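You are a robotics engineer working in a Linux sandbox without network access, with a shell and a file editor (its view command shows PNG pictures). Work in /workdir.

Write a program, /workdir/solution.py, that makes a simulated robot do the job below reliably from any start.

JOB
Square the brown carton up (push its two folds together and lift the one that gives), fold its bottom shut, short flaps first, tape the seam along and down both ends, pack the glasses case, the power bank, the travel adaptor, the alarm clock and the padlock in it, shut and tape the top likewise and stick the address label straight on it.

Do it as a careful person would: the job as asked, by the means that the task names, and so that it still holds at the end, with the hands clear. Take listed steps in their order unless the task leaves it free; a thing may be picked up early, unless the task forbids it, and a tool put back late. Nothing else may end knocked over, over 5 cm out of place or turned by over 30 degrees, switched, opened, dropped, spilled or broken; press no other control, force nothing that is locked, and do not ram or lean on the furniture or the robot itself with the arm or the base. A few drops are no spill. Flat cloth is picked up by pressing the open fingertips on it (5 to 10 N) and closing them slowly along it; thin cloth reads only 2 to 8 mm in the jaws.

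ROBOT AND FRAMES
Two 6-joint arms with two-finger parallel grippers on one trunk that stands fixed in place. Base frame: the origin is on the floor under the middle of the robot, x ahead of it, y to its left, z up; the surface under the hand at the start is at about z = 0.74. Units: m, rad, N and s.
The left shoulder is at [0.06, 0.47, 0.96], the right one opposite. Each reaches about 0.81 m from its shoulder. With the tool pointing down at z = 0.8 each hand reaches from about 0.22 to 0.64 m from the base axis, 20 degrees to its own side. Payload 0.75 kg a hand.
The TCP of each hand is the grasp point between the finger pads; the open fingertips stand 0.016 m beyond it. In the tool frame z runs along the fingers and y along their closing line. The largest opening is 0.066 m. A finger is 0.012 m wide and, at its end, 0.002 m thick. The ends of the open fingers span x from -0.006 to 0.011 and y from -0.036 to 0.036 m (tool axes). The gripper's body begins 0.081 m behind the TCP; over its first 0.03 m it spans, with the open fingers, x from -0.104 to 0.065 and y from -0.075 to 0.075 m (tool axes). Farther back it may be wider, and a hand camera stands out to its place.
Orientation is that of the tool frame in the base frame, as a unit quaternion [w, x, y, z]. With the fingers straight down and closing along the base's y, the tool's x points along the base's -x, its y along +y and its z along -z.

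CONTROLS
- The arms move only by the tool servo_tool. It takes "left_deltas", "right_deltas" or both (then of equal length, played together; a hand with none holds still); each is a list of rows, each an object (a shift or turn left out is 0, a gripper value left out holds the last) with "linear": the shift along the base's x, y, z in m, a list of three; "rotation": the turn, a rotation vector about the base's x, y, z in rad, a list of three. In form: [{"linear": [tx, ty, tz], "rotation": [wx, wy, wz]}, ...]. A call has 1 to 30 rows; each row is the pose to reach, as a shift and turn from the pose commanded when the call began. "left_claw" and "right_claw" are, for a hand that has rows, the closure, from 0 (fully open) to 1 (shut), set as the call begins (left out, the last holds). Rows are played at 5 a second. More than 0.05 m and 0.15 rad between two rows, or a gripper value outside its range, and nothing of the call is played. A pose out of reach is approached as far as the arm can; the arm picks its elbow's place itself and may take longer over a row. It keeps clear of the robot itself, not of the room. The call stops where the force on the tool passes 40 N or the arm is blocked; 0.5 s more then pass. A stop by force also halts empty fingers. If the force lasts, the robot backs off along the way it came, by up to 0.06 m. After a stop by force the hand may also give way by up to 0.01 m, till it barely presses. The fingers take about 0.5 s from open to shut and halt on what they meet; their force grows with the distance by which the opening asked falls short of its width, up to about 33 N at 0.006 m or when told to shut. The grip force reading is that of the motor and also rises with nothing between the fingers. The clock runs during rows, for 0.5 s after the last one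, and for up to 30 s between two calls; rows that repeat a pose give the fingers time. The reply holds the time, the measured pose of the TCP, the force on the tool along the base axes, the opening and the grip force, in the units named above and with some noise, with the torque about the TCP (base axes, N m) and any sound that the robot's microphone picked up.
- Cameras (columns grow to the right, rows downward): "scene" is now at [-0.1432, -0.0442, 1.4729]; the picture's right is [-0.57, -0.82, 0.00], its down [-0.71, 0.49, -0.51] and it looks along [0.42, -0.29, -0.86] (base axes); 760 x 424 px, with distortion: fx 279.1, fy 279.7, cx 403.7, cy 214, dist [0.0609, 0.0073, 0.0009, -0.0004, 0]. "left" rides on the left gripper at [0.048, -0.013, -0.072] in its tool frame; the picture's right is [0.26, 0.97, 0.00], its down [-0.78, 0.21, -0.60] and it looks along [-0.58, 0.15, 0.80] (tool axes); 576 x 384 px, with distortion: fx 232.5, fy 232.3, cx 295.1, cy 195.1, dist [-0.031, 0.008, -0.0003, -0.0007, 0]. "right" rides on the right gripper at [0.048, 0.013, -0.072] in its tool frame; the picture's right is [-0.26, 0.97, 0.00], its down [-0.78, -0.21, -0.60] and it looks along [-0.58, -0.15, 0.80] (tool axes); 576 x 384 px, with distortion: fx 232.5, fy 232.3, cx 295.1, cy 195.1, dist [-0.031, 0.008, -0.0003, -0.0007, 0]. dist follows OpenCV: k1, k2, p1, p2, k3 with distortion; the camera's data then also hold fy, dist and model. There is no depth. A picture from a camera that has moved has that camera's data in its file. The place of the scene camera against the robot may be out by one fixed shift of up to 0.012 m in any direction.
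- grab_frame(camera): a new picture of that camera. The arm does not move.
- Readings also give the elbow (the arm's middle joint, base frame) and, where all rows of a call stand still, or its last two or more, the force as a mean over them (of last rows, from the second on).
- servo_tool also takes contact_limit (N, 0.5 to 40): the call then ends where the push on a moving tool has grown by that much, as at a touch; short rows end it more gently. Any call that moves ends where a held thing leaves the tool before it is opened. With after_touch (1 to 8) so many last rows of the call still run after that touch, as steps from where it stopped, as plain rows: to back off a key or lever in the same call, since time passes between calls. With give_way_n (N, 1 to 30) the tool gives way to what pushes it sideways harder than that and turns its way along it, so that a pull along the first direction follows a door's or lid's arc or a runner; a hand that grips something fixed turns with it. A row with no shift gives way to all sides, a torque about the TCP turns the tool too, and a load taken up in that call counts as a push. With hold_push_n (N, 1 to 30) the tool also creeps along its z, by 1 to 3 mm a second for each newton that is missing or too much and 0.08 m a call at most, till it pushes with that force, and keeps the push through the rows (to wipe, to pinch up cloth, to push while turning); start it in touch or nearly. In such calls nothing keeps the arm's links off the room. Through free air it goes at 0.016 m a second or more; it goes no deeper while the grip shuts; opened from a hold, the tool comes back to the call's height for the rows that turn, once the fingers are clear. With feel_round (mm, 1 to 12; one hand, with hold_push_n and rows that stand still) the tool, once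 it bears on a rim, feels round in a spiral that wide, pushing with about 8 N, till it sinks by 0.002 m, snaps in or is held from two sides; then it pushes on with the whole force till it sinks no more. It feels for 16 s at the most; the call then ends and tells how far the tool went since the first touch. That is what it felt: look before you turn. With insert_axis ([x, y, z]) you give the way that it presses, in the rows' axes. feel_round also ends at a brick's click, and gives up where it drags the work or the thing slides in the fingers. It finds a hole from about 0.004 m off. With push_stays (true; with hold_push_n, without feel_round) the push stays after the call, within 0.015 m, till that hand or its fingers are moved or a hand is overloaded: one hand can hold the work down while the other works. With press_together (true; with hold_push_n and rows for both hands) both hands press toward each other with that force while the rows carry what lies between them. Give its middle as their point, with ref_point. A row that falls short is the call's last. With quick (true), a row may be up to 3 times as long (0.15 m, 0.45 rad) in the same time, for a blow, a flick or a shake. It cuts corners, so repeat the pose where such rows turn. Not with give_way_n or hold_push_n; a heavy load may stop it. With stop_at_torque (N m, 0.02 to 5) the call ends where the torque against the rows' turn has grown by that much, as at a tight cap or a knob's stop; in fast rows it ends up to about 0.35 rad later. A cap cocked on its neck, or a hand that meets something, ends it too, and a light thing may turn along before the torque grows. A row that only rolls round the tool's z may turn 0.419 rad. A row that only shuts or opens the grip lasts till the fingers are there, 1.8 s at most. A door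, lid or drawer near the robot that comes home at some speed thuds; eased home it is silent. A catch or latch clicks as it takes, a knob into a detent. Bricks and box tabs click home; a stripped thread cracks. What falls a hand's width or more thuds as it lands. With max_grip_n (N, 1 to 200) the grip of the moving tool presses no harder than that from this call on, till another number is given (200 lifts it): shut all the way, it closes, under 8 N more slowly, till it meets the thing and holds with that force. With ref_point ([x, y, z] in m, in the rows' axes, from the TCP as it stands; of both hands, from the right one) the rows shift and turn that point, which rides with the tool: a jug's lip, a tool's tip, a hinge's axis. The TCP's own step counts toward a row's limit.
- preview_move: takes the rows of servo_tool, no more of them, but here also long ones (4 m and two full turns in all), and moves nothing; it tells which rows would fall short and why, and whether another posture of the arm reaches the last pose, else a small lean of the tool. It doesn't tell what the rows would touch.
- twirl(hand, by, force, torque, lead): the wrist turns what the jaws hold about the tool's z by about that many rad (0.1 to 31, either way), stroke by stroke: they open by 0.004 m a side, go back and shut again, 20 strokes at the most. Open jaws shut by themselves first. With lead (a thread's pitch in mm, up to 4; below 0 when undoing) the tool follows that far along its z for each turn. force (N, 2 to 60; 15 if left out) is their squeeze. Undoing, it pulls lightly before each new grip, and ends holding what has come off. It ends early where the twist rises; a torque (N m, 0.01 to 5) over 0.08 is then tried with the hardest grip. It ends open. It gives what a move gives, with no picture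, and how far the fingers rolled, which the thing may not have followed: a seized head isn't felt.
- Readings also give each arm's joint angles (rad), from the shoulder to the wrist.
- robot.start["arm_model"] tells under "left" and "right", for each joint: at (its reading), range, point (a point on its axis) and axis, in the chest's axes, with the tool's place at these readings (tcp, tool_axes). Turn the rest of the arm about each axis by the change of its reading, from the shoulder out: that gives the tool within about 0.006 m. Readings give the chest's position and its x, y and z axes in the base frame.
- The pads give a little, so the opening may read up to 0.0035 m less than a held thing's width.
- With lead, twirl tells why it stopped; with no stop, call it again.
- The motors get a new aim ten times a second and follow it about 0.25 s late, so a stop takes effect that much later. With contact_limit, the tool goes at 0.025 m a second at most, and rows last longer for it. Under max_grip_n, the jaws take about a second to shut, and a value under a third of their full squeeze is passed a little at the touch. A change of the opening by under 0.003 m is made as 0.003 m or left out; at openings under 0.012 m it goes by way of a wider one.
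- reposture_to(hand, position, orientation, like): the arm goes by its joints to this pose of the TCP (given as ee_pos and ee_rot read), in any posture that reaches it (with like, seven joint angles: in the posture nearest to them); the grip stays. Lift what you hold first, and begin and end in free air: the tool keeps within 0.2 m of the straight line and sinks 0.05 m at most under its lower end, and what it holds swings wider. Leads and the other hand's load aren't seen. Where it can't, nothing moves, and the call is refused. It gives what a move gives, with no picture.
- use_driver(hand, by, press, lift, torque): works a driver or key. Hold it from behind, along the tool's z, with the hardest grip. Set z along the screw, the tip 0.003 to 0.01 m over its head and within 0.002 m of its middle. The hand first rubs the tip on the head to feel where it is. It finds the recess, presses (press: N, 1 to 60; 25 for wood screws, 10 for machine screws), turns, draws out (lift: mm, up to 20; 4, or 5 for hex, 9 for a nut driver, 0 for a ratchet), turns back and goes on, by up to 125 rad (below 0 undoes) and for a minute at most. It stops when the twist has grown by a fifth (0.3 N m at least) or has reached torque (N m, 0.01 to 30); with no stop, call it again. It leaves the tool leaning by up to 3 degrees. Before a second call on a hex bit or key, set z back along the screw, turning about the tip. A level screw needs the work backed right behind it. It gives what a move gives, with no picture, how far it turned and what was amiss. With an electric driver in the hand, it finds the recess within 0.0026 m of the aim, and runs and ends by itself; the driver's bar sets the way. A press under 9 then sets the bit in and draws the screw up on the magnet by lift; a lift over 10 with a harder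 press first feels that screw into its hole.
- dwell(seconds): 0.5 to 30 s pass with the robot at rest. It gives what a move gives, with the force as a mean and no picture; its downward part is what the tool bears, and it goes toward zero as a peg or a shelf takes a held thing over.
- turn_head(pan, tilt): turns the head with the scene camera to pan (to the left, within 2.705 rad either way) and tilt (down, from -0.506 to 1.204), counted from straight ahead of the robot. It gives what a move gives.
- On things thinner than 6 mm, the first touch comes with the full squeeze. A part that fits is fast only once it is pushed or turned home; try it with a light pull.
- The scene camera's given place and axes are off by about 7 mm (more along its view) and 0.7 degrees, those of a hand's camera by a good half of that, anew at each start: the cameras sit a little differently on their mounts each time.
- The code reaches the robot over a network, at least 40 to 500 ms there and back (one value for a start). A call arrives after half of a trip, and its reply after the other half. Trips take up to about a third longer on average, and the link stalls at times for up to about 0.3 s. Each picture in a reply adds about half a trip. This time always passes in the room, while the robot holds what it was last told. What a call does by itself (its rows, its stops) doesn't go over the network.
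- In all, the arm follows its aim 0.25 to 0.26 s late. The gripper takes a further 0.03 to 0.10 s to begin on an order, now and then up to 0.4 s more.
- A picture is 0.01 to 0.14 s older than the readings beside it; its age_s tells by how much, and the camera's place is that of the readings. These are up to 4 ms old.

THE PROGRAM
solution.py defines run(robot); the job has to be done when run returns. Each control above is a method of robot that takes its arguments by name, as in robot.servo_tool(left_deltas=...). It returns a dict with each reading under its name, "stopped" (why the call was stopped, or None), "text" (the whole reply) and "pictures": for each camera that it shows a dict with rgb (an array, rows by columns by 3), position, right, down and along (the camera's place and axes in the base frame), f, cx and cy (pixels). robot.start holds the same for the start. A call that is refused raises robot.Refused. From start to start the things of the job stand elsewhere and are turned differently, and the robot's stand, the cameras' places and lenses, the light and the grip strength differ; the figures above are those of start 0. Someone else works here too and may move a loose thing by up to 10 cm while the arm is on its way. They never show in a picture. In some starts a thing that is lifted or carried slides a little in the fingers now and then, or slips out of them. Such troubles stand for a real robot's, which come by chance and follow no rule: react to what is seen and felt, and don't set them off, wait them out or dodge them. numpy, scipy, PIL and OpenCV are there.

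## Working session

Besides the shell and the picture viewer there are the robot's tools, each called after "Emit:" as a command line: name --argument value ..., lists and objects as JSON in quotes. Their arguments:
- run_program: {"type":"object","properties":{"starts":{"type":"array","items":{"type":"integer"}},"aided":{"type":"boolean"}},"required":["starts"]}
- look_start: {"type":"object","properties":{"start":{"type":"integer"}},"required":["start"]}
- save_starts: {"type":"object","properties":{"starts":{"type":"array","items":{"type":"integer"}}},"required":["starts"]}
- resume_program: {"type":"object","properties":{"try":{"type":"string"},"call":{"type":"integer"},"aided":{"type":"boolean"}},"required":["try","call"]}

Start 0 reads:
clock: 0.0
left_ee_pos: [0.3524, -0.0043, 0.961]
left_ee_rot: [-0.004, 0.002, 1.0, 0.009]
left_wrist_force: [0.5, 0.0, -0.1]
left_ft_torque: [0.01, 0.03, 0.01]
left_opening: 0.0659
left_gripper_force: 0.1
left_joint angles: [1.019, 0.852, 0.0, 0.56, 0.0, 1.751, 1.014]
left_elbow: [0.199, 0.244, 1.1129]
right_ee_pos: [0.3668, -0.4278, 1.0377]
right_ee_rot: [-0.006, -0.001, 1.0, -0.003]
right_wrist_force: [-1.1, -0.1, 0.0]
right_ft_torque: [-0.01, 0.04, 0.0]
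right_opening: 0.0659
right_gripper_force: 0.1
right_joint angles: [0.138, -0.152, 0.0, 1.817, -0.003, 1.491, 0.138]
right_elbow: [0.073, -0.4681, 1.2661]
chest position: [0.0001, -0.0001, 0.9599]
chest axes: [[1.0, 0.0, 0.0], [0.0, 1.0, 0.0], [0.0, 0.0, 1.0]]
head pan, tilt: [-0.606, 1.037]
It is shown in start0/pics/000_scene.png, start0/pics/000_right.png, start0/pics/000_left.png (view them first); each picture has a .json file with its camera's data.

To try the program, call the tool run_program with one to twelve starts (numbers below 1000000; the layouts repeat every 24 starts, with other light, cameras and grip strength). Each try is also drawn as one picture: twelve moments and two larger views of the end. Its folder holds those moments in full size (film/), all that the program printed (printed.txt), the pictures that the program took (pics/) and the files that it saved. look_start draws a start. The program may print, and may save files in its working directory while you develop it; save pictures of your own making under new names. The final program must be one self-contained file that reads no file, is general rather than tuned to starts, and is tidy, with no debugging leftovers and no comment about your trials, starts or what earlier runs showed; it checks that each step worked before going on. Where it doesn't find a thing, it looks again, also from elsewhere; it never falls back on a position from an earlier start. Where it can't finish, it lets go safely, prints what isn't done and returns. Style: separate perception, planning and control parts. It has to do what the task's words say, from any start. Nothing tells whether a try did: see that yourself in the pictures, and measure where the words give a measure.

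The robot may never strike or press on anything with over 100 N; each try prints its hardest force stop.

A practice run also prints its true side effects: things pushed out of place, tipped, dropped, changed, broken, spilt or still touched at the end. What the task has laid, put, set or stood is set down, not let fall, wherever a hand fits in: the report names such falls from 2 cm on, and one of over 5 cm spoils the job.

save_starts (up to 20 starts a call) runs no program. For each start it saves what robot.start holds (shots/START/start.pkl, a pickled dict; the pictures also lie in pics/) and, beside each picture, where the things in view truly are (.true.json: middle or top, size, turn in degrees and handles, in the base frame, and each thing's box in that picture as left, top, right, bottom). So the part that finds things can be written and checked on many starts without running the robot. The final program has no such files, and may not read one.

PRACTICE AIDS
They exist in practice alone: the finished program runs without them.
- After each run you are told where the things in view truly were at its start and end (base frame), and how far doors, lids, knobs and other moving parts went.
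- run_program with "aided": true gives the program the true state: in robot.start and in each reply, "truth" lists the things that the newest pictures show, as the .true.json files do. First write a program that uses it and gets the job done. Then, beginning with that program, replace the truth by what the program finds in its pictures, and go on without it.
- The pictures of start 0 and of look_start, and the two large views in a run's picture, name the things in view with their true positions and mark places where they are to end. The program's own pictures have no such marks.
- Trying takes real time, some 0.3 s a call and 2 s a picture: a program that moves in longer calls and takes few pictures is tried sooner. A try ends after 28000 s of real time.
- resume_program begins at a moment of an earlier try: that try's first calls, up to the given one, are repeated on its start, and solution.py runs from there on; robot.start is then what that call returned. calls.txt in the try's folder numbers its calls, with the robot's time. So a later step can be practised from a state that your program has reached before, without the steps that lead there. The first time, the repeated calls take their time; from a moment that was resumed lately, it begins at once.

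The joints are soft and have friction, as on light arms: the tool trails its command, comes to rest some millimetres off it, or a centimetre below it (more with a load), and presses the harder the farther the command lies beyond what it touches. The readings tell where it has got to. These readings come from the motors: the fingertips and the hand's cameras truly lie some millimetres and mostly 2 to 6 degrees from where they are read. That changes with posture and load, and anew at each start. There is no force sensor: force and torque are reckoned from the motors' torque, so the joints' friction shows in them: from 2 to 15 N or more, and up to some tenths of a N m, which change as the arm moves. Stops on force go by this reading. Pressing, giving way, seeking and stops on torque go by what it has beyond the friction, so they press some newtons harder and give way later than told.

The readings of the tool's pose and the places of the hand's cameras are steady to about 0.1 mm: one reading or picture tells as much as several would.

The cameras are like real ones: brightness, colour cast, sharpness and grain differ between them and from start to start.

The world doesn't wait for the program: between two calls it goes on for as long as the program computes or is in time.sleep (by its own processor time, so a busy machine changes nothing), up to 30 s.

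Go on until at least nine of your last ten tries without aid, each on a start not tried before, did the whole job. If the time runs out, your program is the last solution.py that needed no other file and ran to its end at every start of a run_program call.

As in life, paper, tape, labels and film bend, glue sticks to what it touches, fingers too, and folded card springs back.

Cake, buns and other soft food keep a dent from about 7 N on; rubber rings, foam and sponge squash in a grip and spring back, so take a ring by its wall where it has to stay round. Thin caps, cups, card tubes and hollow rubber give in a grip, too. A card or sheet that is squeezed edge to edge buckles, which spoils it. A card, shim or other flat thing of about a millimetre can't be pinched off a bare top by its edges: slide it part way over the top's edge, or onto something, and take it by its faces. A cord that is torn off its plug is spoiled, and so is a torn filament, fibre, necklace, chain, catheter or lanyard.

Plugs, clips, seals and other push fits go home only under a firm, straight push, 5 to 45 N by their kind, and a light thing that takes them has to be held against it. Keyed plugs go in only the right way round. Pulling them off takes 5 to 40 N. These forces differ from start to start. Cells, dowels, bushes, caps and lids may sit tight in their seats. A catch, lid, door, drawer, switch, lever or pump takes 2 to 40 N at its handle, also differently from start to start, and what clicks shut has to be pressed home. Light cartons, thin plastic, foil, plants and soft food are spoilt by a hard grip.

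```bash
cd /workdir; ls -laR . | head -50; nproc; free -g; python3 -c "import numpy, scipy, cv2, PIL; print(numpy.__version__, scipy.__version__, cv2.__version__, PIL.__version__)"; python3 --version
```

```text
.:
total 16
drwxr-xr-x  4 agent agent 4096 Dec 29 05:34 .
drwxr-xr-x 22 root  root  4096 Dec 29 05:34 ..
drwxr-xr-x  2 agent agent 4096 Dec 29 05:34 pics
drwxr-xr-x  3 agent agent 4096 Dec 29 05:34 start0

./pics:
total 8
drwxr-xr-x 2 agent agent 4096 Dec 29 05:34 .
drwxr-xr-x 4 agent agent 4096 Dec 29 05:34 ..

./start0:
total 12
drwxr-xr-x 3 agent agent 4096 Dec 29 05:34 .
drwxr-xr-x 4 agent agent 4096 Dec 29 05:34 ..
drwxr-xr-x 2 agent agent 4096 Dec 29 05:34 pics

./start0/pics:
total 1140
drwxr-xr-x 2 agent agent   4096 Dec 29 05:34 .
drwxr-xr-x 3 agent agent   4096 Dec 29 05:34 ..
-rw-r--r-- 1 agent agent    275 Jan  1  1970 000_left.json
-rw-r--r-- 1 agent agent 309013 Jan  1  1970 000_left.png
-rw-r--r-- 1 agent agent    277 Jan  1  1970 000_right.json
-rw-r--r-- 1 agent agent 342133 Jan  1  1970 000_right.png
-rw-r--r-- 1 agent agent    276 Jan  1  1970 000_scene.json
-rw-r--r-- 1 agent agent 490731 Jan  1  1970 000_scene.png
2
               total        used        free      shared  buff/cache   available
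Mem:               3           0           3           0           0           3
Swap:              0           0           0
2.3.5 1.16.1 4.12.0 12.3.0
Python 3.13.15
```

View /workdir/start0/pics/000_scene.png

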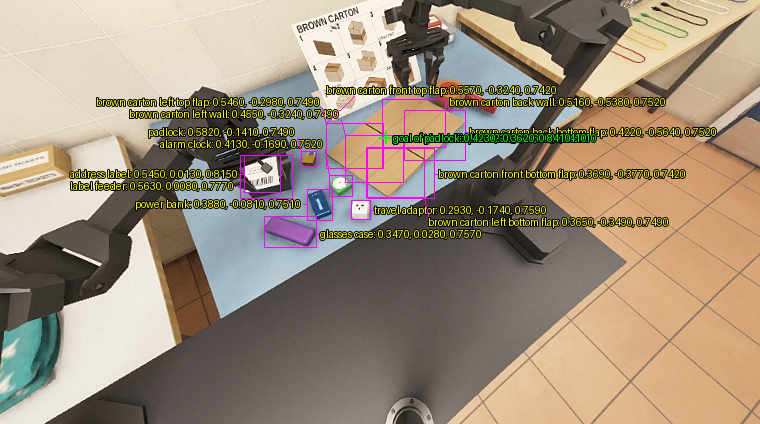

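View /workdir/start0/pics/000_right.png

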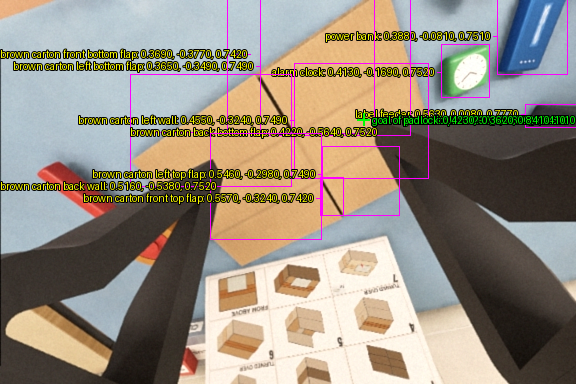

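View /workdir/start0/pics/000_left.png

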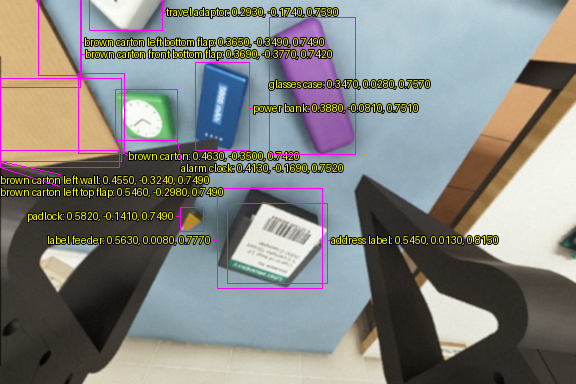

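Emit:
save_starts --starts '[0,1,2,3,4,5,6,7,8,9,10,11,12,13,14,15,16,17,18,19]'

```text
shots/0: start.pkl, pics/000_scene.true.json, pics/000_right.true.json, pics/000_left.true.json
shots/1: start.pkl, pics/000_scene.true.json, pics/000_right.true.json, pics/000_left.true.json
shots/2: start.pkl, pics/000_scene.true.json, pics/000_right.true.json, pics/000_left.true.json
shots/3: start.pkl, pics/000_scene.true.json, pics/000_right.true.json, pics/000_left.true.json
shots/4: start.pkl, pics/000_scene.true.json, pics/000_right.true.json, pics/000_left.true.json
shots/5: start.pkl, pics/000_scene.true.json, pics/000_right.true.json, pics/000_left.true.json
shots/6: start.pkl, pics/000_scene.true.json, pics/000_right.true.json, pics/000_left.true.json
shots/7: start.pkl, pics/000_scene.true.json, pics/000_right.true.json, pics/000_left.true.json
shots/8: start.pkl, pics/000_scene.true.json, pics/000_right.true.json, pics/000_left.true.json
shots/9: start.pkl, pics/000_scene.true.json, pics/000_right.true.json, pics/000_left.true.json
shots/10: start.pkl, pics/000_scene.true.json, pics/000_right.true.json, pics/000_left.true.json
shots/11: start.pkl, pics/000_scene.true.json, pics/000_right.true.json, pics/000_left.true.json
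shots/12: start.pkl, pics/000_scene.true.json, pics/000_right.true.json, pics/000_left.true.json
shots/13: start.pkl, pics/000_scene.true.json, pics/000_right.true.json, pics/000_left.true.json
shots/14: start.pkl, pics/000_scene.true.json, pics/000_right.true.json, pics/000_left.true.json
shots/15: start.pkl, pics/000_scene.true.json, pics/000_right.true.json, pics/000_left.true.json
shots/16: start.pkl, pics/000_scene.true.json, pics/000_right.true.json, pics/000_left.true.json
shots/17: start.pkl, pics/000_scene.true.json, pics/000_right.true.json, pics/000_left.true.json
shots/18: start.pkl, pics/000_scene.true.json, pics/000_right.true.json, pics/000_left.true.json
shots/19: start.pkl, pics/000_scene.true.json, pics/000_right.true.json, pics/000_left.true.json
```

Emit:
save_starts --starts '[20,21,22,23]'

```text
shots/20: start.pkl, pics/000_scene.true.json, pics/000_right.true.json, pics/000_left.true.json
shots/21: start.pkl, pics/000_scene.true.json, pics/000_right.true.json, pics/000_left.true.json
shots/22: start.pkl, pics/000_scene.true.json, pics/000_right.true.json, pics/000_left.true.json
shots/23: start.pkl, pics/000_scene.true.json, pics/000_right.true.json, pics/000_left.true.json
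```

```bash
cd /workdir; ls shots/0 shots/0/pics; cat shots/0/pics/000_scene.true.json; echo; cat shots/0/pics/000_scene.json; echo; python3 -c "
import pickle, numpy as np
d=pickle.load(open('shots/0/start.pkl','rb'))
for k,v in d.items():
    if k=='pictures':
        for c,p in v.items(): print(c,{a:(b if a!='rgb' else b.shape) for a,b in p.items()})
    else: print(k,':',v)
"
```

```text
shots/0:
pics
start.pkl

shots/0/pics:
000_left.json
000_left.png
000_left.true.json
000_right.json
000_right.png
000_right.true.json
000_scene.json
000_scene.png
000_scene.true.json
{"time_s": 0.0, "things": [{"name": "brown carton", "centre": [0.463, -0.35, 0.742], "size": [0.25, 0.096, 0.004], "yaw": -74.0, "tilt": 0, "foot_top_z": [0.74, 0.743]}, {"name": "glasses case", "centre": [0.347, 0.028, 0.757], "size": [0.14, 0.052, 0.034], "yaw": 35.0, "tilt": 0, "foot_top_z": [0.74, 0.774], "box": [264, 216, 316, 247]}, {"name": "brown carton inside", "top": [0.423, -0.362, 0.841], "size": [0.238, 0.183], "yaw": -74.0}, {"name": "power bank", "centre": [0.388, -0.081, 0.751], "size": [0.092, 0.048, 0.022], "yaw": -9.0, "tilt": 0, "foot_top_z": [0.74, 0.762], "box": [307, 189, 332, 220]}, {"name": "travel adaptor", "centre": [0.293, -0.174, 0.759], "size": [0.048, 0.048, 0.038], "yaw": 52.0, "tilt": 0, "foot_top_z": [0.74, 0.778], "box": [351, 200, 370, 219]}, {"name": "alarm clock", "centre": [0.413, -0.169, 0.752], "size": [0.056, 0.054, 0.025], "yaw": -84.0, "tilt": 0, "foot_top_z": [0.74, 0.765], "box": [329, 175, 352, 196]}, {"name": "padlock", "centre": [0.582, -0.141, 0.749], "size": [0.038, 0.064, 0.018], "yaw": -131.0, "tilt": 0, "foot_top_z": [0.74, 0.758], "box": [301, 151, 316, 166]}, {"name": "address label", "centre": [0.545, 0.013, 0.815], "size": [0.092, 0.13, 0.0], "yaw":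 -107.0, "tilt": 0, "foot_top_z": [0.815, 0.816], "box": [244, 155, 280, 192]}, {"name": "label feeder", "centre": [0.563, 0.008, 0.777], "size": [0.12, 0.118, 0.075], "yaw": -107.0, "tilt": 0, "foot_top_z": [0.74, 0.815], "box": [240, 155, 292, 198]}, {"name": "brown carton left bottom flap", "centre": [0.365, -0.349, 0.749], "handles": [[0.334, -0.391, 0.75]], "moves": "turns", "axis": [0.27, -0.96, 0.03], "pivot": [0.413, -0.336, 0.749], "now": 0.0, "shut_open": [90.0, 0.0], "box": [366, 147, 424, 197]}, {"name": "brown carton front bottom flap", "centre": [0.369, -0.377, 0.742], "handles": [[0.319, -0.349, 0.742]], "moves": "turns", "axis": [-0.27, 0.96, 0.0], "pivot": [0.417, -0.364, 0.742], "now": 0.0, "shut_open": [90.0, 0.0], "box": [367, 148, 434, 198]}, {"name": "brown carton left wall", "centre": [0.455, -0.324, 0.749], "moves": "turns", "axis": [-0.96, -0.27, 0.0], "pivot": [0.482, -0.418, 0.751], "now": 2.0, "shut_open": [90.0, 0.0], "box": [345, 135, 403, 182]}, {"name": "brown carton back bottom flap", "centre": [0.422, -0.564, 0.752], "handles": [[0.394, -0.615, 0.752]], "moves": "turns", "axis": [0.27, -0.96, 0.0], "pivot": [0.47, -0.551, 0.752], "now": 0.0, "shut_open": [90.0, 0.0], "box": [404, 110, 465, 160]}, {"name": "brown carton back wall", "centre": [0.516, -0.538, 0.752], "moves": "turns", "axis": [-0.96, -0.27, 0.0], "pivot": [0.55, -0.658, 0.75], "now": 178.0, "shut_open": [90.0, 0.0], "box": [382, 99, 445, 147]}, {"name": "brown carton left top flap", "centre": [0.546, -0.298, 0.749], "handles": [[0.585, -0.287, 0.749]], "moves": "turns", "axis": [-0.27, 0.96, -0.03], "pivot": [0.498, -0.312, 0.749], "now": 0.0, "shut_open": [90.0, 0.0], "box": [326, 123, 383, 168]}, {"name": "brown carton front top flap", "centre": [0.557, -0.324, 0.742], "handles":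 [[0.596, -0.313, 0.742]], "moves": "turns", "axis": [0.27, -0.96, 0.0], "pivot": [0.509, -0.337, 0.742], "now": 0.0, "shut_open": [90.0, 0.0], "box": [326, 123, 382, 168]}]}
{"position": [-0.1432, -0.0442, 1.4729], "right": [-0.5693, -0.8222, 0.0], "down": [-0.7077, 0.49, -0.509], "along": [0.4185, -0.2897, -0.8608], "f": 279.1, "cx": 403.7, "cy": 214.0, "fy": 279.7, "dist": [0.0609, 0.0073, 0.0009, -0.0004, 0], "model": "radial", "age_s": 0.041}
stopped : None
text : clock: 0.0
left_ee_pos: [0.3524, -0.0043, 0.961]
left_ee_rot: [-0.004, 0.002, 1.0, 0.009]
left_wrist_force: [0.5, 0.0, -0.1]
left_ft_torque: [0.01, 0.03, 0.01]
left_opening: 0.0659
left_gripper_force: 0.1
left_joint angles: [1.019, 0.852, 0.0, 0.56, 0.0, 1.751, 1.014]
left_elbow: [0.199, 0.244, 1.1129]
right_ee_pos: [0.3668, -0.4278, 1.0377]
right_ee_rot: [-0.006, -0.001, 1.0, -0.003]
right_wrist_force: [-1.1, -0.1, 0.0]
right_ft_torque: [-0.01, 0.04, 0.0]
right_opening: 0.0659
right_gripper_force: 0.1
right_joint angles: [0.138, -0.152, 0.0, 1.817, -0.003, 1.491, 0.138]
right_elbow: [0.073, -0.4681, 1.2661]
chest position: [0.0001, -0.0001, 0.9599]
chest axes: [[1.0, 0.0, 0.0], [0.0, 1.0, 0.0], [0.0, 0.0, 1.0]]
head pan, tilt: [-0.606, 1.037]
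clock : 0.0
left_ee_pos : [0.3524, -0.0043, 0.961]
left_ee_rot : [-0.004, 0.002, 1.0, 0.009]
left_wrist_force : [0.5, 0.0, -0.1]
left_ft_torque : [0.01, 0.03, 0.01]
left_opening : 0.0659
left_gripper_force : 0.1
left_joint angles : [1.019, 0.852, 0.0, 0.56, 0.0, 1.751, 1.014]
left_elbow : [0.199, 0.244, 1.1129]
right_ee_pos : [0.3668, -0.4278, 1.0377]
right_ee_rot : [-0.006, -0.001, 1.0, -0.003]
right_wrist_force : [-1.1, -0.1, 0.0]
right_ft_torque : [-0.01, 0.04, 0.0]
right_opening : 0.0659
right_gripper_force : 0.1
right_joint angles : [0.138, -0.152, 0.0, 1.817, -0.003, 1.491, 0.138]
right_elbow : [0.073, -0.4681, 1.2661]
chest position : [0.0001, -0.0001, 0.9599]
chest axes : [[1.0, 0.0, 0.0], [0.0, 1.0, 0.0], [0.0, 0.0, 1.0]]
head pan, tilt : [-0.606, 1.037]
scene {'position': array([-0.1432, -0.0442,  1.4729]), 'right': array([-0.5693, -0.8222,  0.    ]), 'down': array([-0.7077,  0.49  , -0.509 ]), 'along': array([ 0.4185, -0.2897, -0.8608]), 'f': 279.1, 'cx': 403.7, 'cy': 214.0, 'fy': 279.7, 'dist': array([ 0.0609,  0.0073,  0.0009, -0.0004,  0.    ]), 'model': 'radial', 'age_s': 0.041, 'rgb': (424, 760, 3)}
right {'position': array([ 0.3189, -0.4151,  1.1114]), 'right': array([ 0.255 ,  0.9669, -0.0084]), 'down': array([ 0.7825, -0.2013,  0.5893]), 'along': array([ 0.568 , -0.1568, -0.8079]), 'f': 232.5, 'cx': 295.1, 'cy': 195.1, 'fy': 232.3, 'dist': array([-0.031 ,  0.008 , -0.0003, -0.0007,  0.    ]), 'model': 'radial', 'age_s': 0.027, 'rgb': (384, 576, 3)}
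left {'position': array([ 0.3043, -0.0188,  1.033 ]), 'right': array([-0.2522,  0.9675,  0.0185]), 'down': array([0.7821, 0.1925, 0.5927]), 'along': array([ 0.5698,  0.164 , -0.8052]), 'f': 232.5, 'cx': 295.1, 'cy': 195.1, 'fy': 232.3, 'dist': array([-0.031 ,  0.008 , -0.0003, -0.0007,  0.    ]), 'model': 'radial', 'age_s': 0.047, 'rgb': (384, 576, 3)}
arm_model : {'left': {'at': [1.0191, 0.8512, 0.0, 0.55955, -0.00052, 1.75109, 1.01421], 'range': [[-3.05433, 3.05433], [-1.81514, 1.22173], [0.0, 0.0], [0.03491, 3.10669], [-3.05433, 3.05433], [-1.8326, 2.19911], [-3.05433, 3.05433]], 'point': [[0.06, 0.47, -0.0481], [0.06, 0.47, 0.0], [0.06, 0.47, 0.0], [0.1989, 0.2444, 0.1529], [0.3024, 0.0763, 0.1848], [0.3541, -0.0078, 0.2007], [0.353, -0.006, 0.096]], 'axis': [[0.0, 0.0, -1.0], [0.8516, 0.5242, 0.0], [0.0, 0.0, 0.0], [0.8516, 0.5242, 0.0], [-0.5175, 0.8407, -0.1592], [0.8516, 0.5243, 0.0005], [0.0102, -0.0176, 0.9998]], 'slides': [False, False, False, False, False, False, False], 'tcp': [0.3521, -0.0043, 0.001], 'tool_axes': [[-0.9999, 0.0039, 0.0095], [0.004, 0.9998, 0.0175], [-0.0095, 0.0176, -0.9998]]}, 'right': {'at': [0.13858, -0.15184, 0.0, 1.81654, -0.00332, 1.48964, 0.13701], 'range': [[-3.05433, 3.05433], [-1.81514, 1.22173], [0.0, 0.0], [0.03491, 3.10669], [-3.05433, 3.05433], [-1.8326, 2.19911], [-3.05433, 3.05433]], 'point': [[0.06, -0.47, -0.048], [0.06, -0.47, 0.0], [0.06, -0.47, 0.0], [0.0734, -0.4681, 0.3056], [0.2706, -0.4406, 0.2868], [0.3692, -0.4269, 0.2774], [0.3679, -0.4274, 0.1727]], 'axis': [[0.0, 0.0, 1.0], [-0.1382, 0.9904, 0.0], [0.0, 0.0, 0.0], [-0.1382, 0.9904, 0.0], [0.9861, 0.1375, -0.0937], [-0.1385, 0.9904, -0.0033], [-0.0122, -0.005, -0.9999]], 'slides': [False, False, False, False, False, False, False], 'tcp': [0.3668, -0.4279, 0.0777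], 'tool_axes': [[-0.9999, -0.001, 0.0114], [-0.001, 1.0, -0.005], [-0.0114, -0.005, -0.9999]]}}
```

View /workdir/shots/0/pics/000_scene.png

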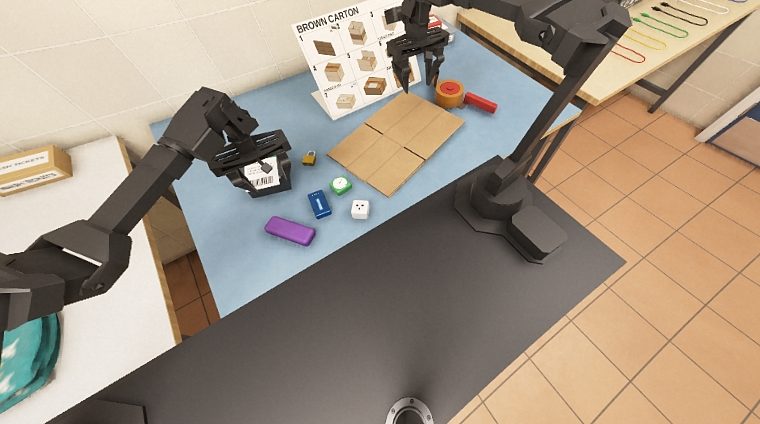

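```bash
cd /workdir; mkdir -p tmp; cat > tmp/mont.py <<'E'
import sys, cv2, numpy as np
def montage(ims, cols, scale=1.0):
    ims=[cv2.resize(i,None,fx=scale,fy=scale,interpolation=cv2.INTER_AREA if scale<1 else cv2.INTER_CUBIC) for i in ims]
    h=max(i.shape[0] for i in ims); w=max(i.shape[1] for i in ims)
    rows=(len(ims)+cols-1)//cols
    M=np.zeros((rows*h,cols*w,3),np.uint8)
    for k,i in enumerate(ims):
        M[(k//cols)*h:(k//cols)*h+i.shape[0],(k%cols)*w:(k%cols)*w+i.shape[1]]=i
    return M
E
python3 - <<'E'
import sys; sys.path.insert(0,'tmp')
from mont import *
ims=[]
for s in range(24):
    i=cv2.imread(f'shots/{s}/pics/000_scene.png')
    i=i[:300,100:660].copy()
    cv2.putText(i,str(s),(5,25),0,0.9,(0,0,255),2)
    ims.append(i)
cv2.imwrite('tmp/m1.png',montage(ims[:12],3))
cv2.imwrite('tmp/m2.png',montage(ims[12:],3))
E
python3 - <<'E'
import json,pickle
for s in range(24):
    T={}
    for c in ['scene','left','right']:
        for t in json.load(open(f'shots/{s}/pics/000_{c}.true.json'))['things']:
            T[t['name']]=t
    d=pickle.load(open(f'shots/{s}/start.pkl','rb'))
    print('==',s,d['left_ee_pos'],d['right_ee_pos'],d['chest position'],d['head pan, tilt'])
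    for n,t in T.items():
        if 'flap' in n or 'wall' in n: continue
        print('  ',n,t.get('centre',t.get('top')),t['size'],t['yaw'])
E
```

```text
== 0 [0.3524, -0.0043, 0.961] [0.3668, -0.4278, 1.0377] [0.0001, -0.0001, 0.9599] [-0.606, 1.037]
   brown carton [0.463, -0.35, 0.742] [0.25, 0.096, 0.004] -74.0
   glasses case [0.347, 0.028, 0.757] [0.14, 0.052, 0.034] 35.0
   brown carton inside [0.423, -0.362, 0.841] [0.238, 0.183] -74.0
   power bank [0.388, -0.081, 0.751] [0.092, 0.048, 0.022] -9.0
   travel adaptor [0.293, -0.174, 0.759] [0.048, 0.048, 0.038] 52.0
   alarm clock [0.413, -0.169, 0.752] [0.056, 0.054, 0.025] -84.0
   padlock [0.582, -0.141, 0.749] [0.038, 0.064, 0.018] -131.0
   address label [0.545, 0.013, 0.815] [0.092, 0.13, 0.0] -107.0
   label feeder [0.563, 0.008, 0.777] [0.12, 0.118, 0.075] -107.0
== 1 [0.2828, -0.0508, 0.9616] [0.383, -0.4171, 0.9873] [-0.0002, 0.0, 0.9601] [-0.293, 0.796]
   brown carton [0.371, -0.369, 0.742] [0.25, 0.096, 0.004] -69.0
   glasses case [0.406, 0.087, 0.757] [0.14, 0.052, 0.034] 31.0
   brown carton inside [0.332, -0.384, 0.841] [0.238, 0.183] -69.0
   power bank [0.284, -0.102, 0.751] [0.092, 0.048, 0.022] 144.0
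   travel adaptor [0.307, -0.19, 0.759] [0.048, 0.048, 0.038] 92.0
   alarm clock [0.445, -0.071, 0.752] [0.056, 0.054, 0.025] -160.0
   padlock [0.606, -0.265, 0.749] [0.038, 0.064, 0.018] 17.0
   address label [0.544, -0.049, 0.815] [0.092, 0.13, 0.0] -84.0
== 2 [0.4015, 0.5885, 0.9779] [0.3628, -0.3724, 1.005] [-0.0001, 0.0001, 0.96] [-0.127, 0.724]
   glasses case [0.468, 0.088, 0.757] [0.14, 0.052, 0.034] 71.0
   brown carton inside [0.427, -0.347, 0.841] [0.238, 0.183] -91.0
   power bank [0.365, 0.022, 0.751] [0.092, 0.048, 0.022] -78.0
   travel adaptor [0.361, -0.107, 0.759] [0.048, 0.048, 0.038] -179.0
   alarm clock [0.495, -0.143, 0.752] [0.056, 0.054, 0.025] -147.0
   padlock [0.636, -0.128, 0.749] [0.038, 0.064, 0.018] 106.0
   address label [0.598, 0.052, 0.815] [0.092, 0.13, 0.0] -122.0
   folded teal t-shirt [0.511, 0.646, 0.75] [0.215, 0.244, 0.021] -91.0
== 3 [0.4052, 0.5751, 0.9536] [0.2746, -0.3726, 1.0106] [0.0001, 0.0001, 0.9603] [-0.115, 0.927]
   glasses case [0.442, -0.014, 0.757] [0.14, 0.052, 0.034] 3.0
   brown carton inside [0.403, -0.376, 0.841] [0.238, 0.183] -90.0
   power bank [0.384, 0.084, 0.751] [0.092, 0.048, 0.022] -179.0
   travel adaptor [0.417, -0.104, 0.759] [0.048, 0.048, 0.038] 49.0
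   alarm clock [0.505, -0.119, 0.752] [0.056, 0.054, 0.025] -79.0
   padlock [0.603, 0.049, 0.749] [0.038, 0.064, 0.018] -107.0
   address label [0.624, -0.125, 0.815] [0.092, 0.13, 0.0] -98.0
   folded teal t-shirt [0.511, 0.646, 0.75] [0.215, 0.244, 0.021] -91.0
== 4 [0.3518, 0.0027, 0.9617] [0.3516, -0.3455, 1.0163] [-0.0, 0.0, 0.9599] [-0.271, 0.976]
   glasses case [0.391, 0.138, 0.757] [0.14, 0.052, 0.034] 92.0
   brown carton inside [0.49, -0.297, 0.841] [0.238, 0.183] -100.0
   power bank [0.336, -0.13, 0.751] [0.092, 0.048, 0.022] 140.0
   travel adaptor [0.587, 0.142, 0.759] [0.048, 0.048, 0.038] -94.0
   alarm clock [0.601, -0.117, 0.752] [0.056, 0.054, 0.025] 60.0
   padlock [0.472, -0.101, 0.749] [0.038, 0.064, 0.018] 58.0
   address label [0.571, 0.017, 0.815] [0.092, 0.13, 0.0] -87.0
   label feeder [0.589, 0.018, 0.777] [0.12, 0.118, 0.075] -87.0
== 5 [0.4097, 0.5592, 0.9533] [0.2679, -0.3788, 1.0624] [0.0, -0.0, 0.9599] [-0.316, 0.93]
   glasses case [0.386, 0.136, 0.757] [0.14, 0.052, 0.034] 74.0
   brown carton inside [0.357, -0.357, 0.841] [0.238, 0.183] -85.0
   power bank [0.431, -0.06, 0.751] [0.092, 0.048, 0.022] -94.0
   travel adaptor [0.26, -0.168, 0.759] [0.048, 0.048, 0.038] -68.0
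   alarm clock [0.339, -0.153, 0.752] [0.056, 0.054, 0.025] -101.0
   padlock [0.572, -0.167, 0.749] [0.038, 0.064, 0.018] -108.0
   address label [0.559, -0.018, 0.815] [0.092, 0.13, 0.0] -75.0
   folded teal t-shirt [0.411, 0.646, 0.75] [0.215, 0.244, 0.021] -91.0
== 6 [0.2768, 0.0823, 1.0518] [0.3593, -0.2128, 1.0173] [-0.0001, -0.0, 0.96] [0.119, 0.846]
   glasses case [0.421, 0.25, 0.757] [0.14, 0.052, 0.034] -121.0
   brown carton inside [0.495, -0.167, 0.841] [0.238, 0.183] -119.0
   power bank [0.373, 0.082, 0.751] [0.092, 0.048, 0.022] -11.0
   travel adaptor [0.315, -0.051, 0.759] [0.048, 0.048, 0.038] -51.0
   alarm clock [0.471, 0.043, 0.752] [0.056, 0.054, 0.025] 168.0
   padlock [0.552, 0.21, 0.749] [0.038, 0.064, 0.018] 60.0
   address label [0.629, 0.053, 0.815] [0.092, 0.13, 0.0] -68.0
== 7 [0.3786, 0.644, 1.0344] [0.3552, -0.3284, 1.0886] [-0.0002, 0.0, 0.9601] [-0.192, 1.061]
   glasses case [0.435, 0.219, 0.757] [0.14, 0.052, 0.034] 166.0
   brown carton inside [0.513, -0.276, 0.841] [0.238, 0.183] -93.0
   power bank [0.385, 0.066, 0.751] [0.092, 0.048, 0.022] 107.0
   travel adaptor [0.407, -0.086, 0.759] [0.048, 0.048, 0.038] -54.0
   alarm clock [0.522, 0.024, 0.752] [0.056, 0.054, 0.025] -133.0
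   padlock [0.634, -0.103, 0.749] [0.038, 0.064, 0.018] 97.0
   address label [0.64, 0.1, 0.815] [0.092, 0.13, 0.0] -65.0
   folded teal t-shirt [0.511, 0.746, 0.75] [0.215, 0.244, 0.021] -91.0
== 8 [0.3363, 0.1052, 1.0296] [0.3375, -0.2469, 1.0634] [0.0, -0.0001, 0.9599] [-0.319, 0.976]
   brown carton [0.412, -0.213, 0.742] [0.25, 0.096, 0.004] -87.0
   glasses case [0.403, 0.157, 0.757] [0.14, 0.052, 0.034] 85.0
   brown carton inside [0.37, -0.215, 0.841] [0.238, 0.183] -87.0
   power bank [0.502, 0.092, 0.751] [0.092, 0.048, 0.022] -6.0
   travel adaptor [0.336, 0.021, 0.759] [0.048, 0.048, 0.038] 72.0
   alarm clock [0.462, -0.022, 0.752] [0.056, 0.054, 0.025] 103.0
   padlock [0.546, -0.014, 0.749] [0.038, 0.064, 0.018] 75.0
   address label [0.511, 0.2, 0.815] [0.092, 0.13, 0.0] -89.0
   label feeder [0.529, 0.2, 0.777] [0.12, 0.118, 0.075] -89.0
== 9 [0.3504, 0.0335, 1.0131] [0.3501, -0.2265, 1.0227] [-0.0, -0.0001, 0.96] [0.106, 0.78]
   glasses case [0.418, 0.102, 0.757] [0.14, 0.052, 0.034] 3.0
   brown carton inside [0.482, -0.251, 0.841] [0.238, 0.183] -99.0
   power bank [0.432, 0.015, 0.751] [0.092, 0.048, 0.022] 7.0
   travel adaptor [0.361, -0.066, 0.759] [0.048, 0.048, 0.038] -38.0
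   alarm clock [0.463, 0.228, 0.752] [0.056, 0.054, 0.025] -124.0
   padlock [0.541, 0.021, 0.749] [0.038, 0.064, 0.018] 174.0
   address label [0.652, 0.112, 0.815] [0.092, 0.13, 0.0] -121.0
   label feeder [0.668, 0.103, 0.777] [0.12, 0.118, 0.075] -121.0
== 10 [0.2841, 0.0486, 1.0439] [0.4324, -0.3933, 1.0041] [-0.0001, 0.0, 0.9601] [0.021, 1.005]
   glasses case [0.418, 0.185, 0.757] [0.14, 0.052, 0.034] 161.0
   brown carton inside [0.455, -0.245, 0.841] [0.238, 0.183] -90.0
   power bank [0.388, -0.053, 0.751] [0.092, 0.048, 0.022] 66.0
   travel adaptor [0.516, 0.043, 0.759] [0.048, 0.048, 0.038] 98.0
   alarm clock [0.487, -0.057, 0.752] [0.056, 0.054, 0.025] -95.0
   padlock [0.433, 0.071, 0.749] [0.038, 0.064, 0.018] 15.0
   address label [0.63, 0.068, 0.815] [0.092, 0.13, 0.0] -90.0
== 11 [0.3156, 0.7266, 1.0161] [0.3343, -0.1113, 1.0307] [0.0003, -0.0002, 0.9599] [0.18, 0.721]
   glasses case [0.59, 0.324, 0.757] [0.14, 0.052, 0.034] -3.0
   brown carton inside [0.465, -0.14, 0.841] [0.238, 0.183] -94.0
   power bank [0.497, 0.214, 0.751] [0.092, 0.048, 0.022] 3.0
   travel adaptor [0.448, 0.108, 0.759] [0.048, 0.048, 0.038] -139.0
   alarm clock [0.454, 0.337, 0.752] [0.056, 0.054, 0.025] -50.0
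   padlock [0.579, 0.043, 0.749] [0.038, 0.064, 0.018] 32.0
   address label [0.634, 0.211, 0.815] [0.092, 0.13, 0.0] -97.0
   folded teal t-shirt [0.569, 0.905, 0.771] [0.215, 0.244, 0.021] -89.0
== 12 [0.3492, 0.0406, 1.0037] [0.3257, -0.3177, 1.034] [-0.0, 0.0001, 0.96] [-0.19, 0.97]
   glasses case [0.402, 0.0, 0.757] [0.14, 0.052, 0.034] 7.0
   brown carton inside [0.523, -0.35, 0.841] [0.238, 0.183] -89.0
   power bank [0.505, -0.131, 0.751] [0.092, 0.048, 0.022] 71.0
   travel adaptor [0.411, -0.121, 0.759] [0.048, 0.048, 0.038] -72.0
   alarm clock [0.631, 0.089, 0.752] [0.056, 0.054, 0.025] -177.0
   padlock [0.409, 0.127, 0.749] [0.038, 0.064, 0.018] -77.0
   address label [0.62, -0.068, 0.815] [0.092, 0.13, 0.0] -81.0
   label feeder [0.638, -0.066, 0.777] [0.12, 0.118, 0.075] -81.0
== 13 [0.3516, 0.0125, 0.9615] [0.3708, -0.3401, 0.9876] [0.0001, -0.0, 0.9599] [0.129, 0.848]
   brown carton [0.447, -0.287, 0.742] [0.25, 0.096, 0.004] -69.0
   glasses case [0.421, 0.053, 0.757] [0.14, 0.052, 0.034] 138.0
   brown carton inside [0.408, -0.302, 0.841] [0.238, 0.183] -69.0
   power bank [0.448, 0.202, 0.751] [0.092, 0.048, 0.022] 157.0
   travel adaptor [0.289, -0.055, 0.759] [0.048, 0.048, 0.038] 76.0
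   alarm clock [0.397, -0.088, 0.752] [0.056, 0.054, 0.025] 164.0
   padlock [0.601, -0.109, 0.749] [0.038, 0.064, 0.018] 113.0
   address label [0.565, 0.006, 0.815] [0.092, 0.13, 0.0] -88.0
   label feeder [0.583, 0.007, 0.777] [0.12, 0.118, 0.075] -88.0
== 14 [0.3725, 0.1885, 1.0122] [0.2723, -0.0963, 1.0686] [-0.0, -0.0, 0.9602] [0.005, 0.801]
   brown carton [0.497, -0.145, 0.742] [0.25, 0.096, 0.004] -90.0
   glasses case [0.437, 0.213, 0.757] [0.14, 0.052, 0.034] -2.0
   brown carton inside [0.455, -0.145, 0.841] [0.238, 0.183] -90.0
   power bank [0.427, 0.128, 0.751] [0.092, 0.048, 0.022] 3.0
   travel adaptor [0.559, 0.03, 0.759] [0.048, 0.048, 0.038] -88.0
   alarm clock [0.487, 0.043, 0.752] [0.056, 0.054, 0.025] -95.0
   padlock [0.41, 0.307, 0.749] [0.038, 0.064, 0.018] -45.0
   address label [0.63, 0.168, 0.815] [0.092, 0.13, 0.0] -90.0
   label feeder [0.648, 0.168, 0.777] [0.12, 0.118, 0.075] -90.0
== 15 [0.3518, -0.011, 0.9619] [0.3725, -0.3993, 1.0845] [-0.0001, -0.0002, 0.9599] [-0.099, 0.853]
   brown carton [0.447, -0.295, 0.742] [0.25, 0.096, 0.004] -90.0
   glasses case [0.387, 0.062, 0.757] [0.14, 0.052, 0.034] -2.0
   brown carton inside [0.405, -0.295, 0.841] [0.238, 0.183] -90.0
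   power bank [0.436, -0.023, 0.751] [0.092, 0.048, 0.022] -166.0
   travel adaptor [0.398, 0.157, 0.759] [0.048, 0.048, 0.038] -98.0
   alarm clock [0.437, -0.108, 0.752] [0.056, 0.054, 0.025] -95.0
   padlock [0.608, -0.148, 0.749] [0.038, 0.064, 0.018] 90.0
   address label [0.58, 0.017, 0.815] [0.092, 0.13, 0.0] -90.0
   label feeder [0.598, 0.017, 0.777] [0.12, 0.118, 0.075] -90.0
== 16 [0.345, 0.0713, 1.0334] [0.4063, -0.3589, 1.0348] [0.0, 0.0002, 0.9601] [-0.077, 0.902]
   brown carton [0.508, -0.241, 0.742] [0.25, 0.096, 0.004] -83.0
   glasses case [0.434, 0.169, 0.757] [0.14, 0.052, 0.034] 9.0
   brown carton inside [0.466, -0.246, 0.841] [0.238, 0.183] -83.0
   power bank [0.377, 0.022, 0.751] [0.092, 0.048, 0.022] -175.0
   travel adaptor [0.365, -0.084, 0.759] [0.048, 0.048, 0.038] 128.0
   alarm clock [0.49, -0.034, 0.752] [0.056, 0.054, 0.025] -84.0
   padlock [0.554, 0.075, 0.749] [0.038, 0.064, 0.018] 15.0
   address label [0.646, 0.086, 0.815] [0.092, 0.13, 0.0] -86.0
== 17 [0.3682, 0.6595, 0.9981] [0.4335, -0.2708, 1.003] [-0.0001, 0.0001, 0.9601] [0.002, 0.737]
   glasses case [0.387, 0.161, 0.757] [0.14, 0.052, 0.034] 45.0
   brown carton inside [0.455, -0.245, 0.841] [0.238, 0.183] -90.0
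   power bank [0.427, 0.027, 0.751] [0.092, 0.048, 0.022] 3.0
   travel adaptor [0.519, 0.079, 0.759] [0.048, 0.048, 0.038] 17.0
   alarm clock [0.509, -0.063, 0.752] [0.056, 0.054, 0.025] -149.0
   padlock [0.541, 0.19, 0.749] [0.038, 0.064, 0.018] 53.0
   address label [0.63, 0.067, 0.815] [0.092, 0.13, 0.0] -90.0
   folded teal t-shirt [0.511, 0.746, 0.75] [0.215, 0.244, 0.021] -91.0
== 18 [0.3481, 0.0546, 1.0109] [0.4299, -0.3609, 1.0055] [0.0, 0.0001, 0.9599] [0.12, 0.838]
   brown carton [0.531, -0.27, 0.742] [0.25, 0.096, 0.004] -86.0
   glasses case [0.386, 0.212, 0.757] [0.14, 0.052, 0.034] -118.0
   brown carton inside [0.489, -0.272, 0.841] [0.238, 0.183] -86.0
   power bank [0.372, 0.023, 0.751] [0.092, 0.048, 0.022] -2.0
   travel adaptor [0.396, -0.056, 0.759] [0.048, 0.048, 0.038] -111.0
   alarm clock [0.508, -0.08, 0.752] [0.056, 0.054, 0.025] -122.0
   padlock [0.598, -0.079, 0.749] [0.038, 0.064, 0.018] -162.0
   address label [0.533, 0.055, 0.815] [0.092, 0.13, 0.0] -91.0
   label feeder [0.551, 0.055, 0.777] [0.12, 0.118, 0.075] -91.0
== 19 [0.3508, 0.0226, 0.9622] [0.4155, -0.336, 0.9975] [0.0001, -0.0, 0.9598] [-0.284, 0.993]
   brown carton [0.498, -0.281, 0.742] [0.25, 0.096, 0.004] -83.0
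   glasses case [0.416, 0.176, 0.757] [0.14, 0.052, 0.034] -49.0
   brown carton inside [0.457, -0.287, 0.841] [0.238, 0.183] -83.0
   power bank [0.329, -0.005, 0.751] [0.092, 0.048, 0.022] 54.0
   travel adaptor [0.348, -0.112, 0.759] [0.048, 0.048, 0.038] -66.0
   alarm clock [0.461, -0.087, 0.752] [0.056, 0.054, 0.025] -103.0
   padlock [0.622, -0.099, 0.749] [0.038, 0.064, 0.018] 160.0
   address label [0.563, 0.028, 0.815] [0.092, 0.13, 0.0] -77.0
   label feeder [0.58, 0.032, 0.777] [0.12, 0.118, 0.075] -77.0
== 20 [0.3412, 0.088, 1.0004] [0.4369, -0.3334, 1.0173] [-0.0, 0.0, 0.96] [-0.41, 0.817]
   glasses case [0.439, 0.099, 0.757] [0.14, 0.052, 0.034] -147.0
   brown carton inside [0.471, -0.239, 0.841] [0.238, 0.183] -96.0
   power bank [0.419, 0.209, 0.751] [0.092, 0.048, 0.022] 5.0
   travel adaptor [0.365, -0.056, 0.759] [0.048, 0.048, 0.038] -165.0
   alarm clock [0.505, -0.049, 0.752] [0.056, 0.054, 0.025] -82.0
   padlock [0.604, -0.052, 0.749] [0.038, 0.064, 0.018] -109.0
   address label [0.656, 0.111, 0.815] [0.092, 0.13, 0.0] -120.0
   label feeder [0.671, 0.102, 0.777] [0.12, 0.118, 0.075] -120.0
== 21 [0.3498, 0.0347, 0.9619] [0.3431, -0.3962, 1.0849] [-0.0001, 0.0, 0.9601] [-0.459, 0.929]
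   brown carton [0.447, -0.295, 0.742] [0.25, 0.096, 0.004] -90.0
   glasses case [0.326, -0.085, 0.757] [0.14, 0.052, 0.034] -9.0
   brown carton inside [0.405, -0.295, 0.841] [0.238, 0.183] -90.0
   power bank [0.322, -0.003, 0.751] [0.092, 0.048, 0.022] -179.0
   travel adaptor [0.456, -0.006, 0.759] [0.048, 0.048, 0.038] 179.0
   alarm clock [0.456, -0.128, 0.752] [0.056, 0.054, 0.025] -109.0
   padlock [0.585, -0.122, 0.749] [0.038, 0.064, 0.018] 75.0
   address label [0.58, 0.018, 0.815] [0.092, 0.13, 0.0] -90.0
   label feeder [0.598, 0.018, 0.777] [0.12, 0.118, 0.075] -90.0
== 22 [0.288, 0.0003, 1.0423] [0.3652, -0.3583, 1.0441] [0.0001, 0.0, 0.9602] [-0.461, 1.014]
   brown carton [0.411, -0.283, 0.742] [0.25, 0.096, 0.004] -94.0
   glasses case [0.382, 0.077, 0.757] [0.14, 0.052, 0.034] 171.0
   brown carton inside [0.369, -0.279, 0.841] [0.238, 0.183] -94.0
   power bank [0.415, -0.03, 0.751] [0.092, 0.048, 0.022] -97.0
   travel adaptor [0.309, -0.065, 0.759] [0.048, 0.048, 0.038] -89.0
   alarm clock [0.577, -0.127, 0.752] [0.056, 0.054, 0.025] 68.0
   padlock [0.501, 0.084, 0.749] [0.038, 0.064, 0.018] -4.0
   address label [0.587, 0.003, 0.815] [0.092, 0.13, 0.0] -98.0
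== 23 [0.287, 0.0238, 1.0491] [0.3981, -0.3908, 0.9889] [-0.0001, 0.0001, 0.96] [-0.014, 0.831]
   glasses case [0.412, 0.129, 0.757] [0.14, 0.052, 0.034] 103.0
   brown carton inside [0.495, -0.303, 0.841] [0.238, 0.183] -91.0
   power bank [0.366, 0.015, 0.751] [0.092, 0.048, 0.022] 0.0
   travel adaptor [0.517, -0.115, 0.759] [0.048, 0.048, 0.038] 37.0
   alarm clock [0.397, -0.115, 0.752] [0.056, 0.054, 0.025] 5.0
   padlock [0.314, -0.08, 0.749] [0.038, 0.064, 0.018] -149.0
   address label [0.616, -0.053, 0.815] [0.092, 0.13, 0.0] -81.0
```

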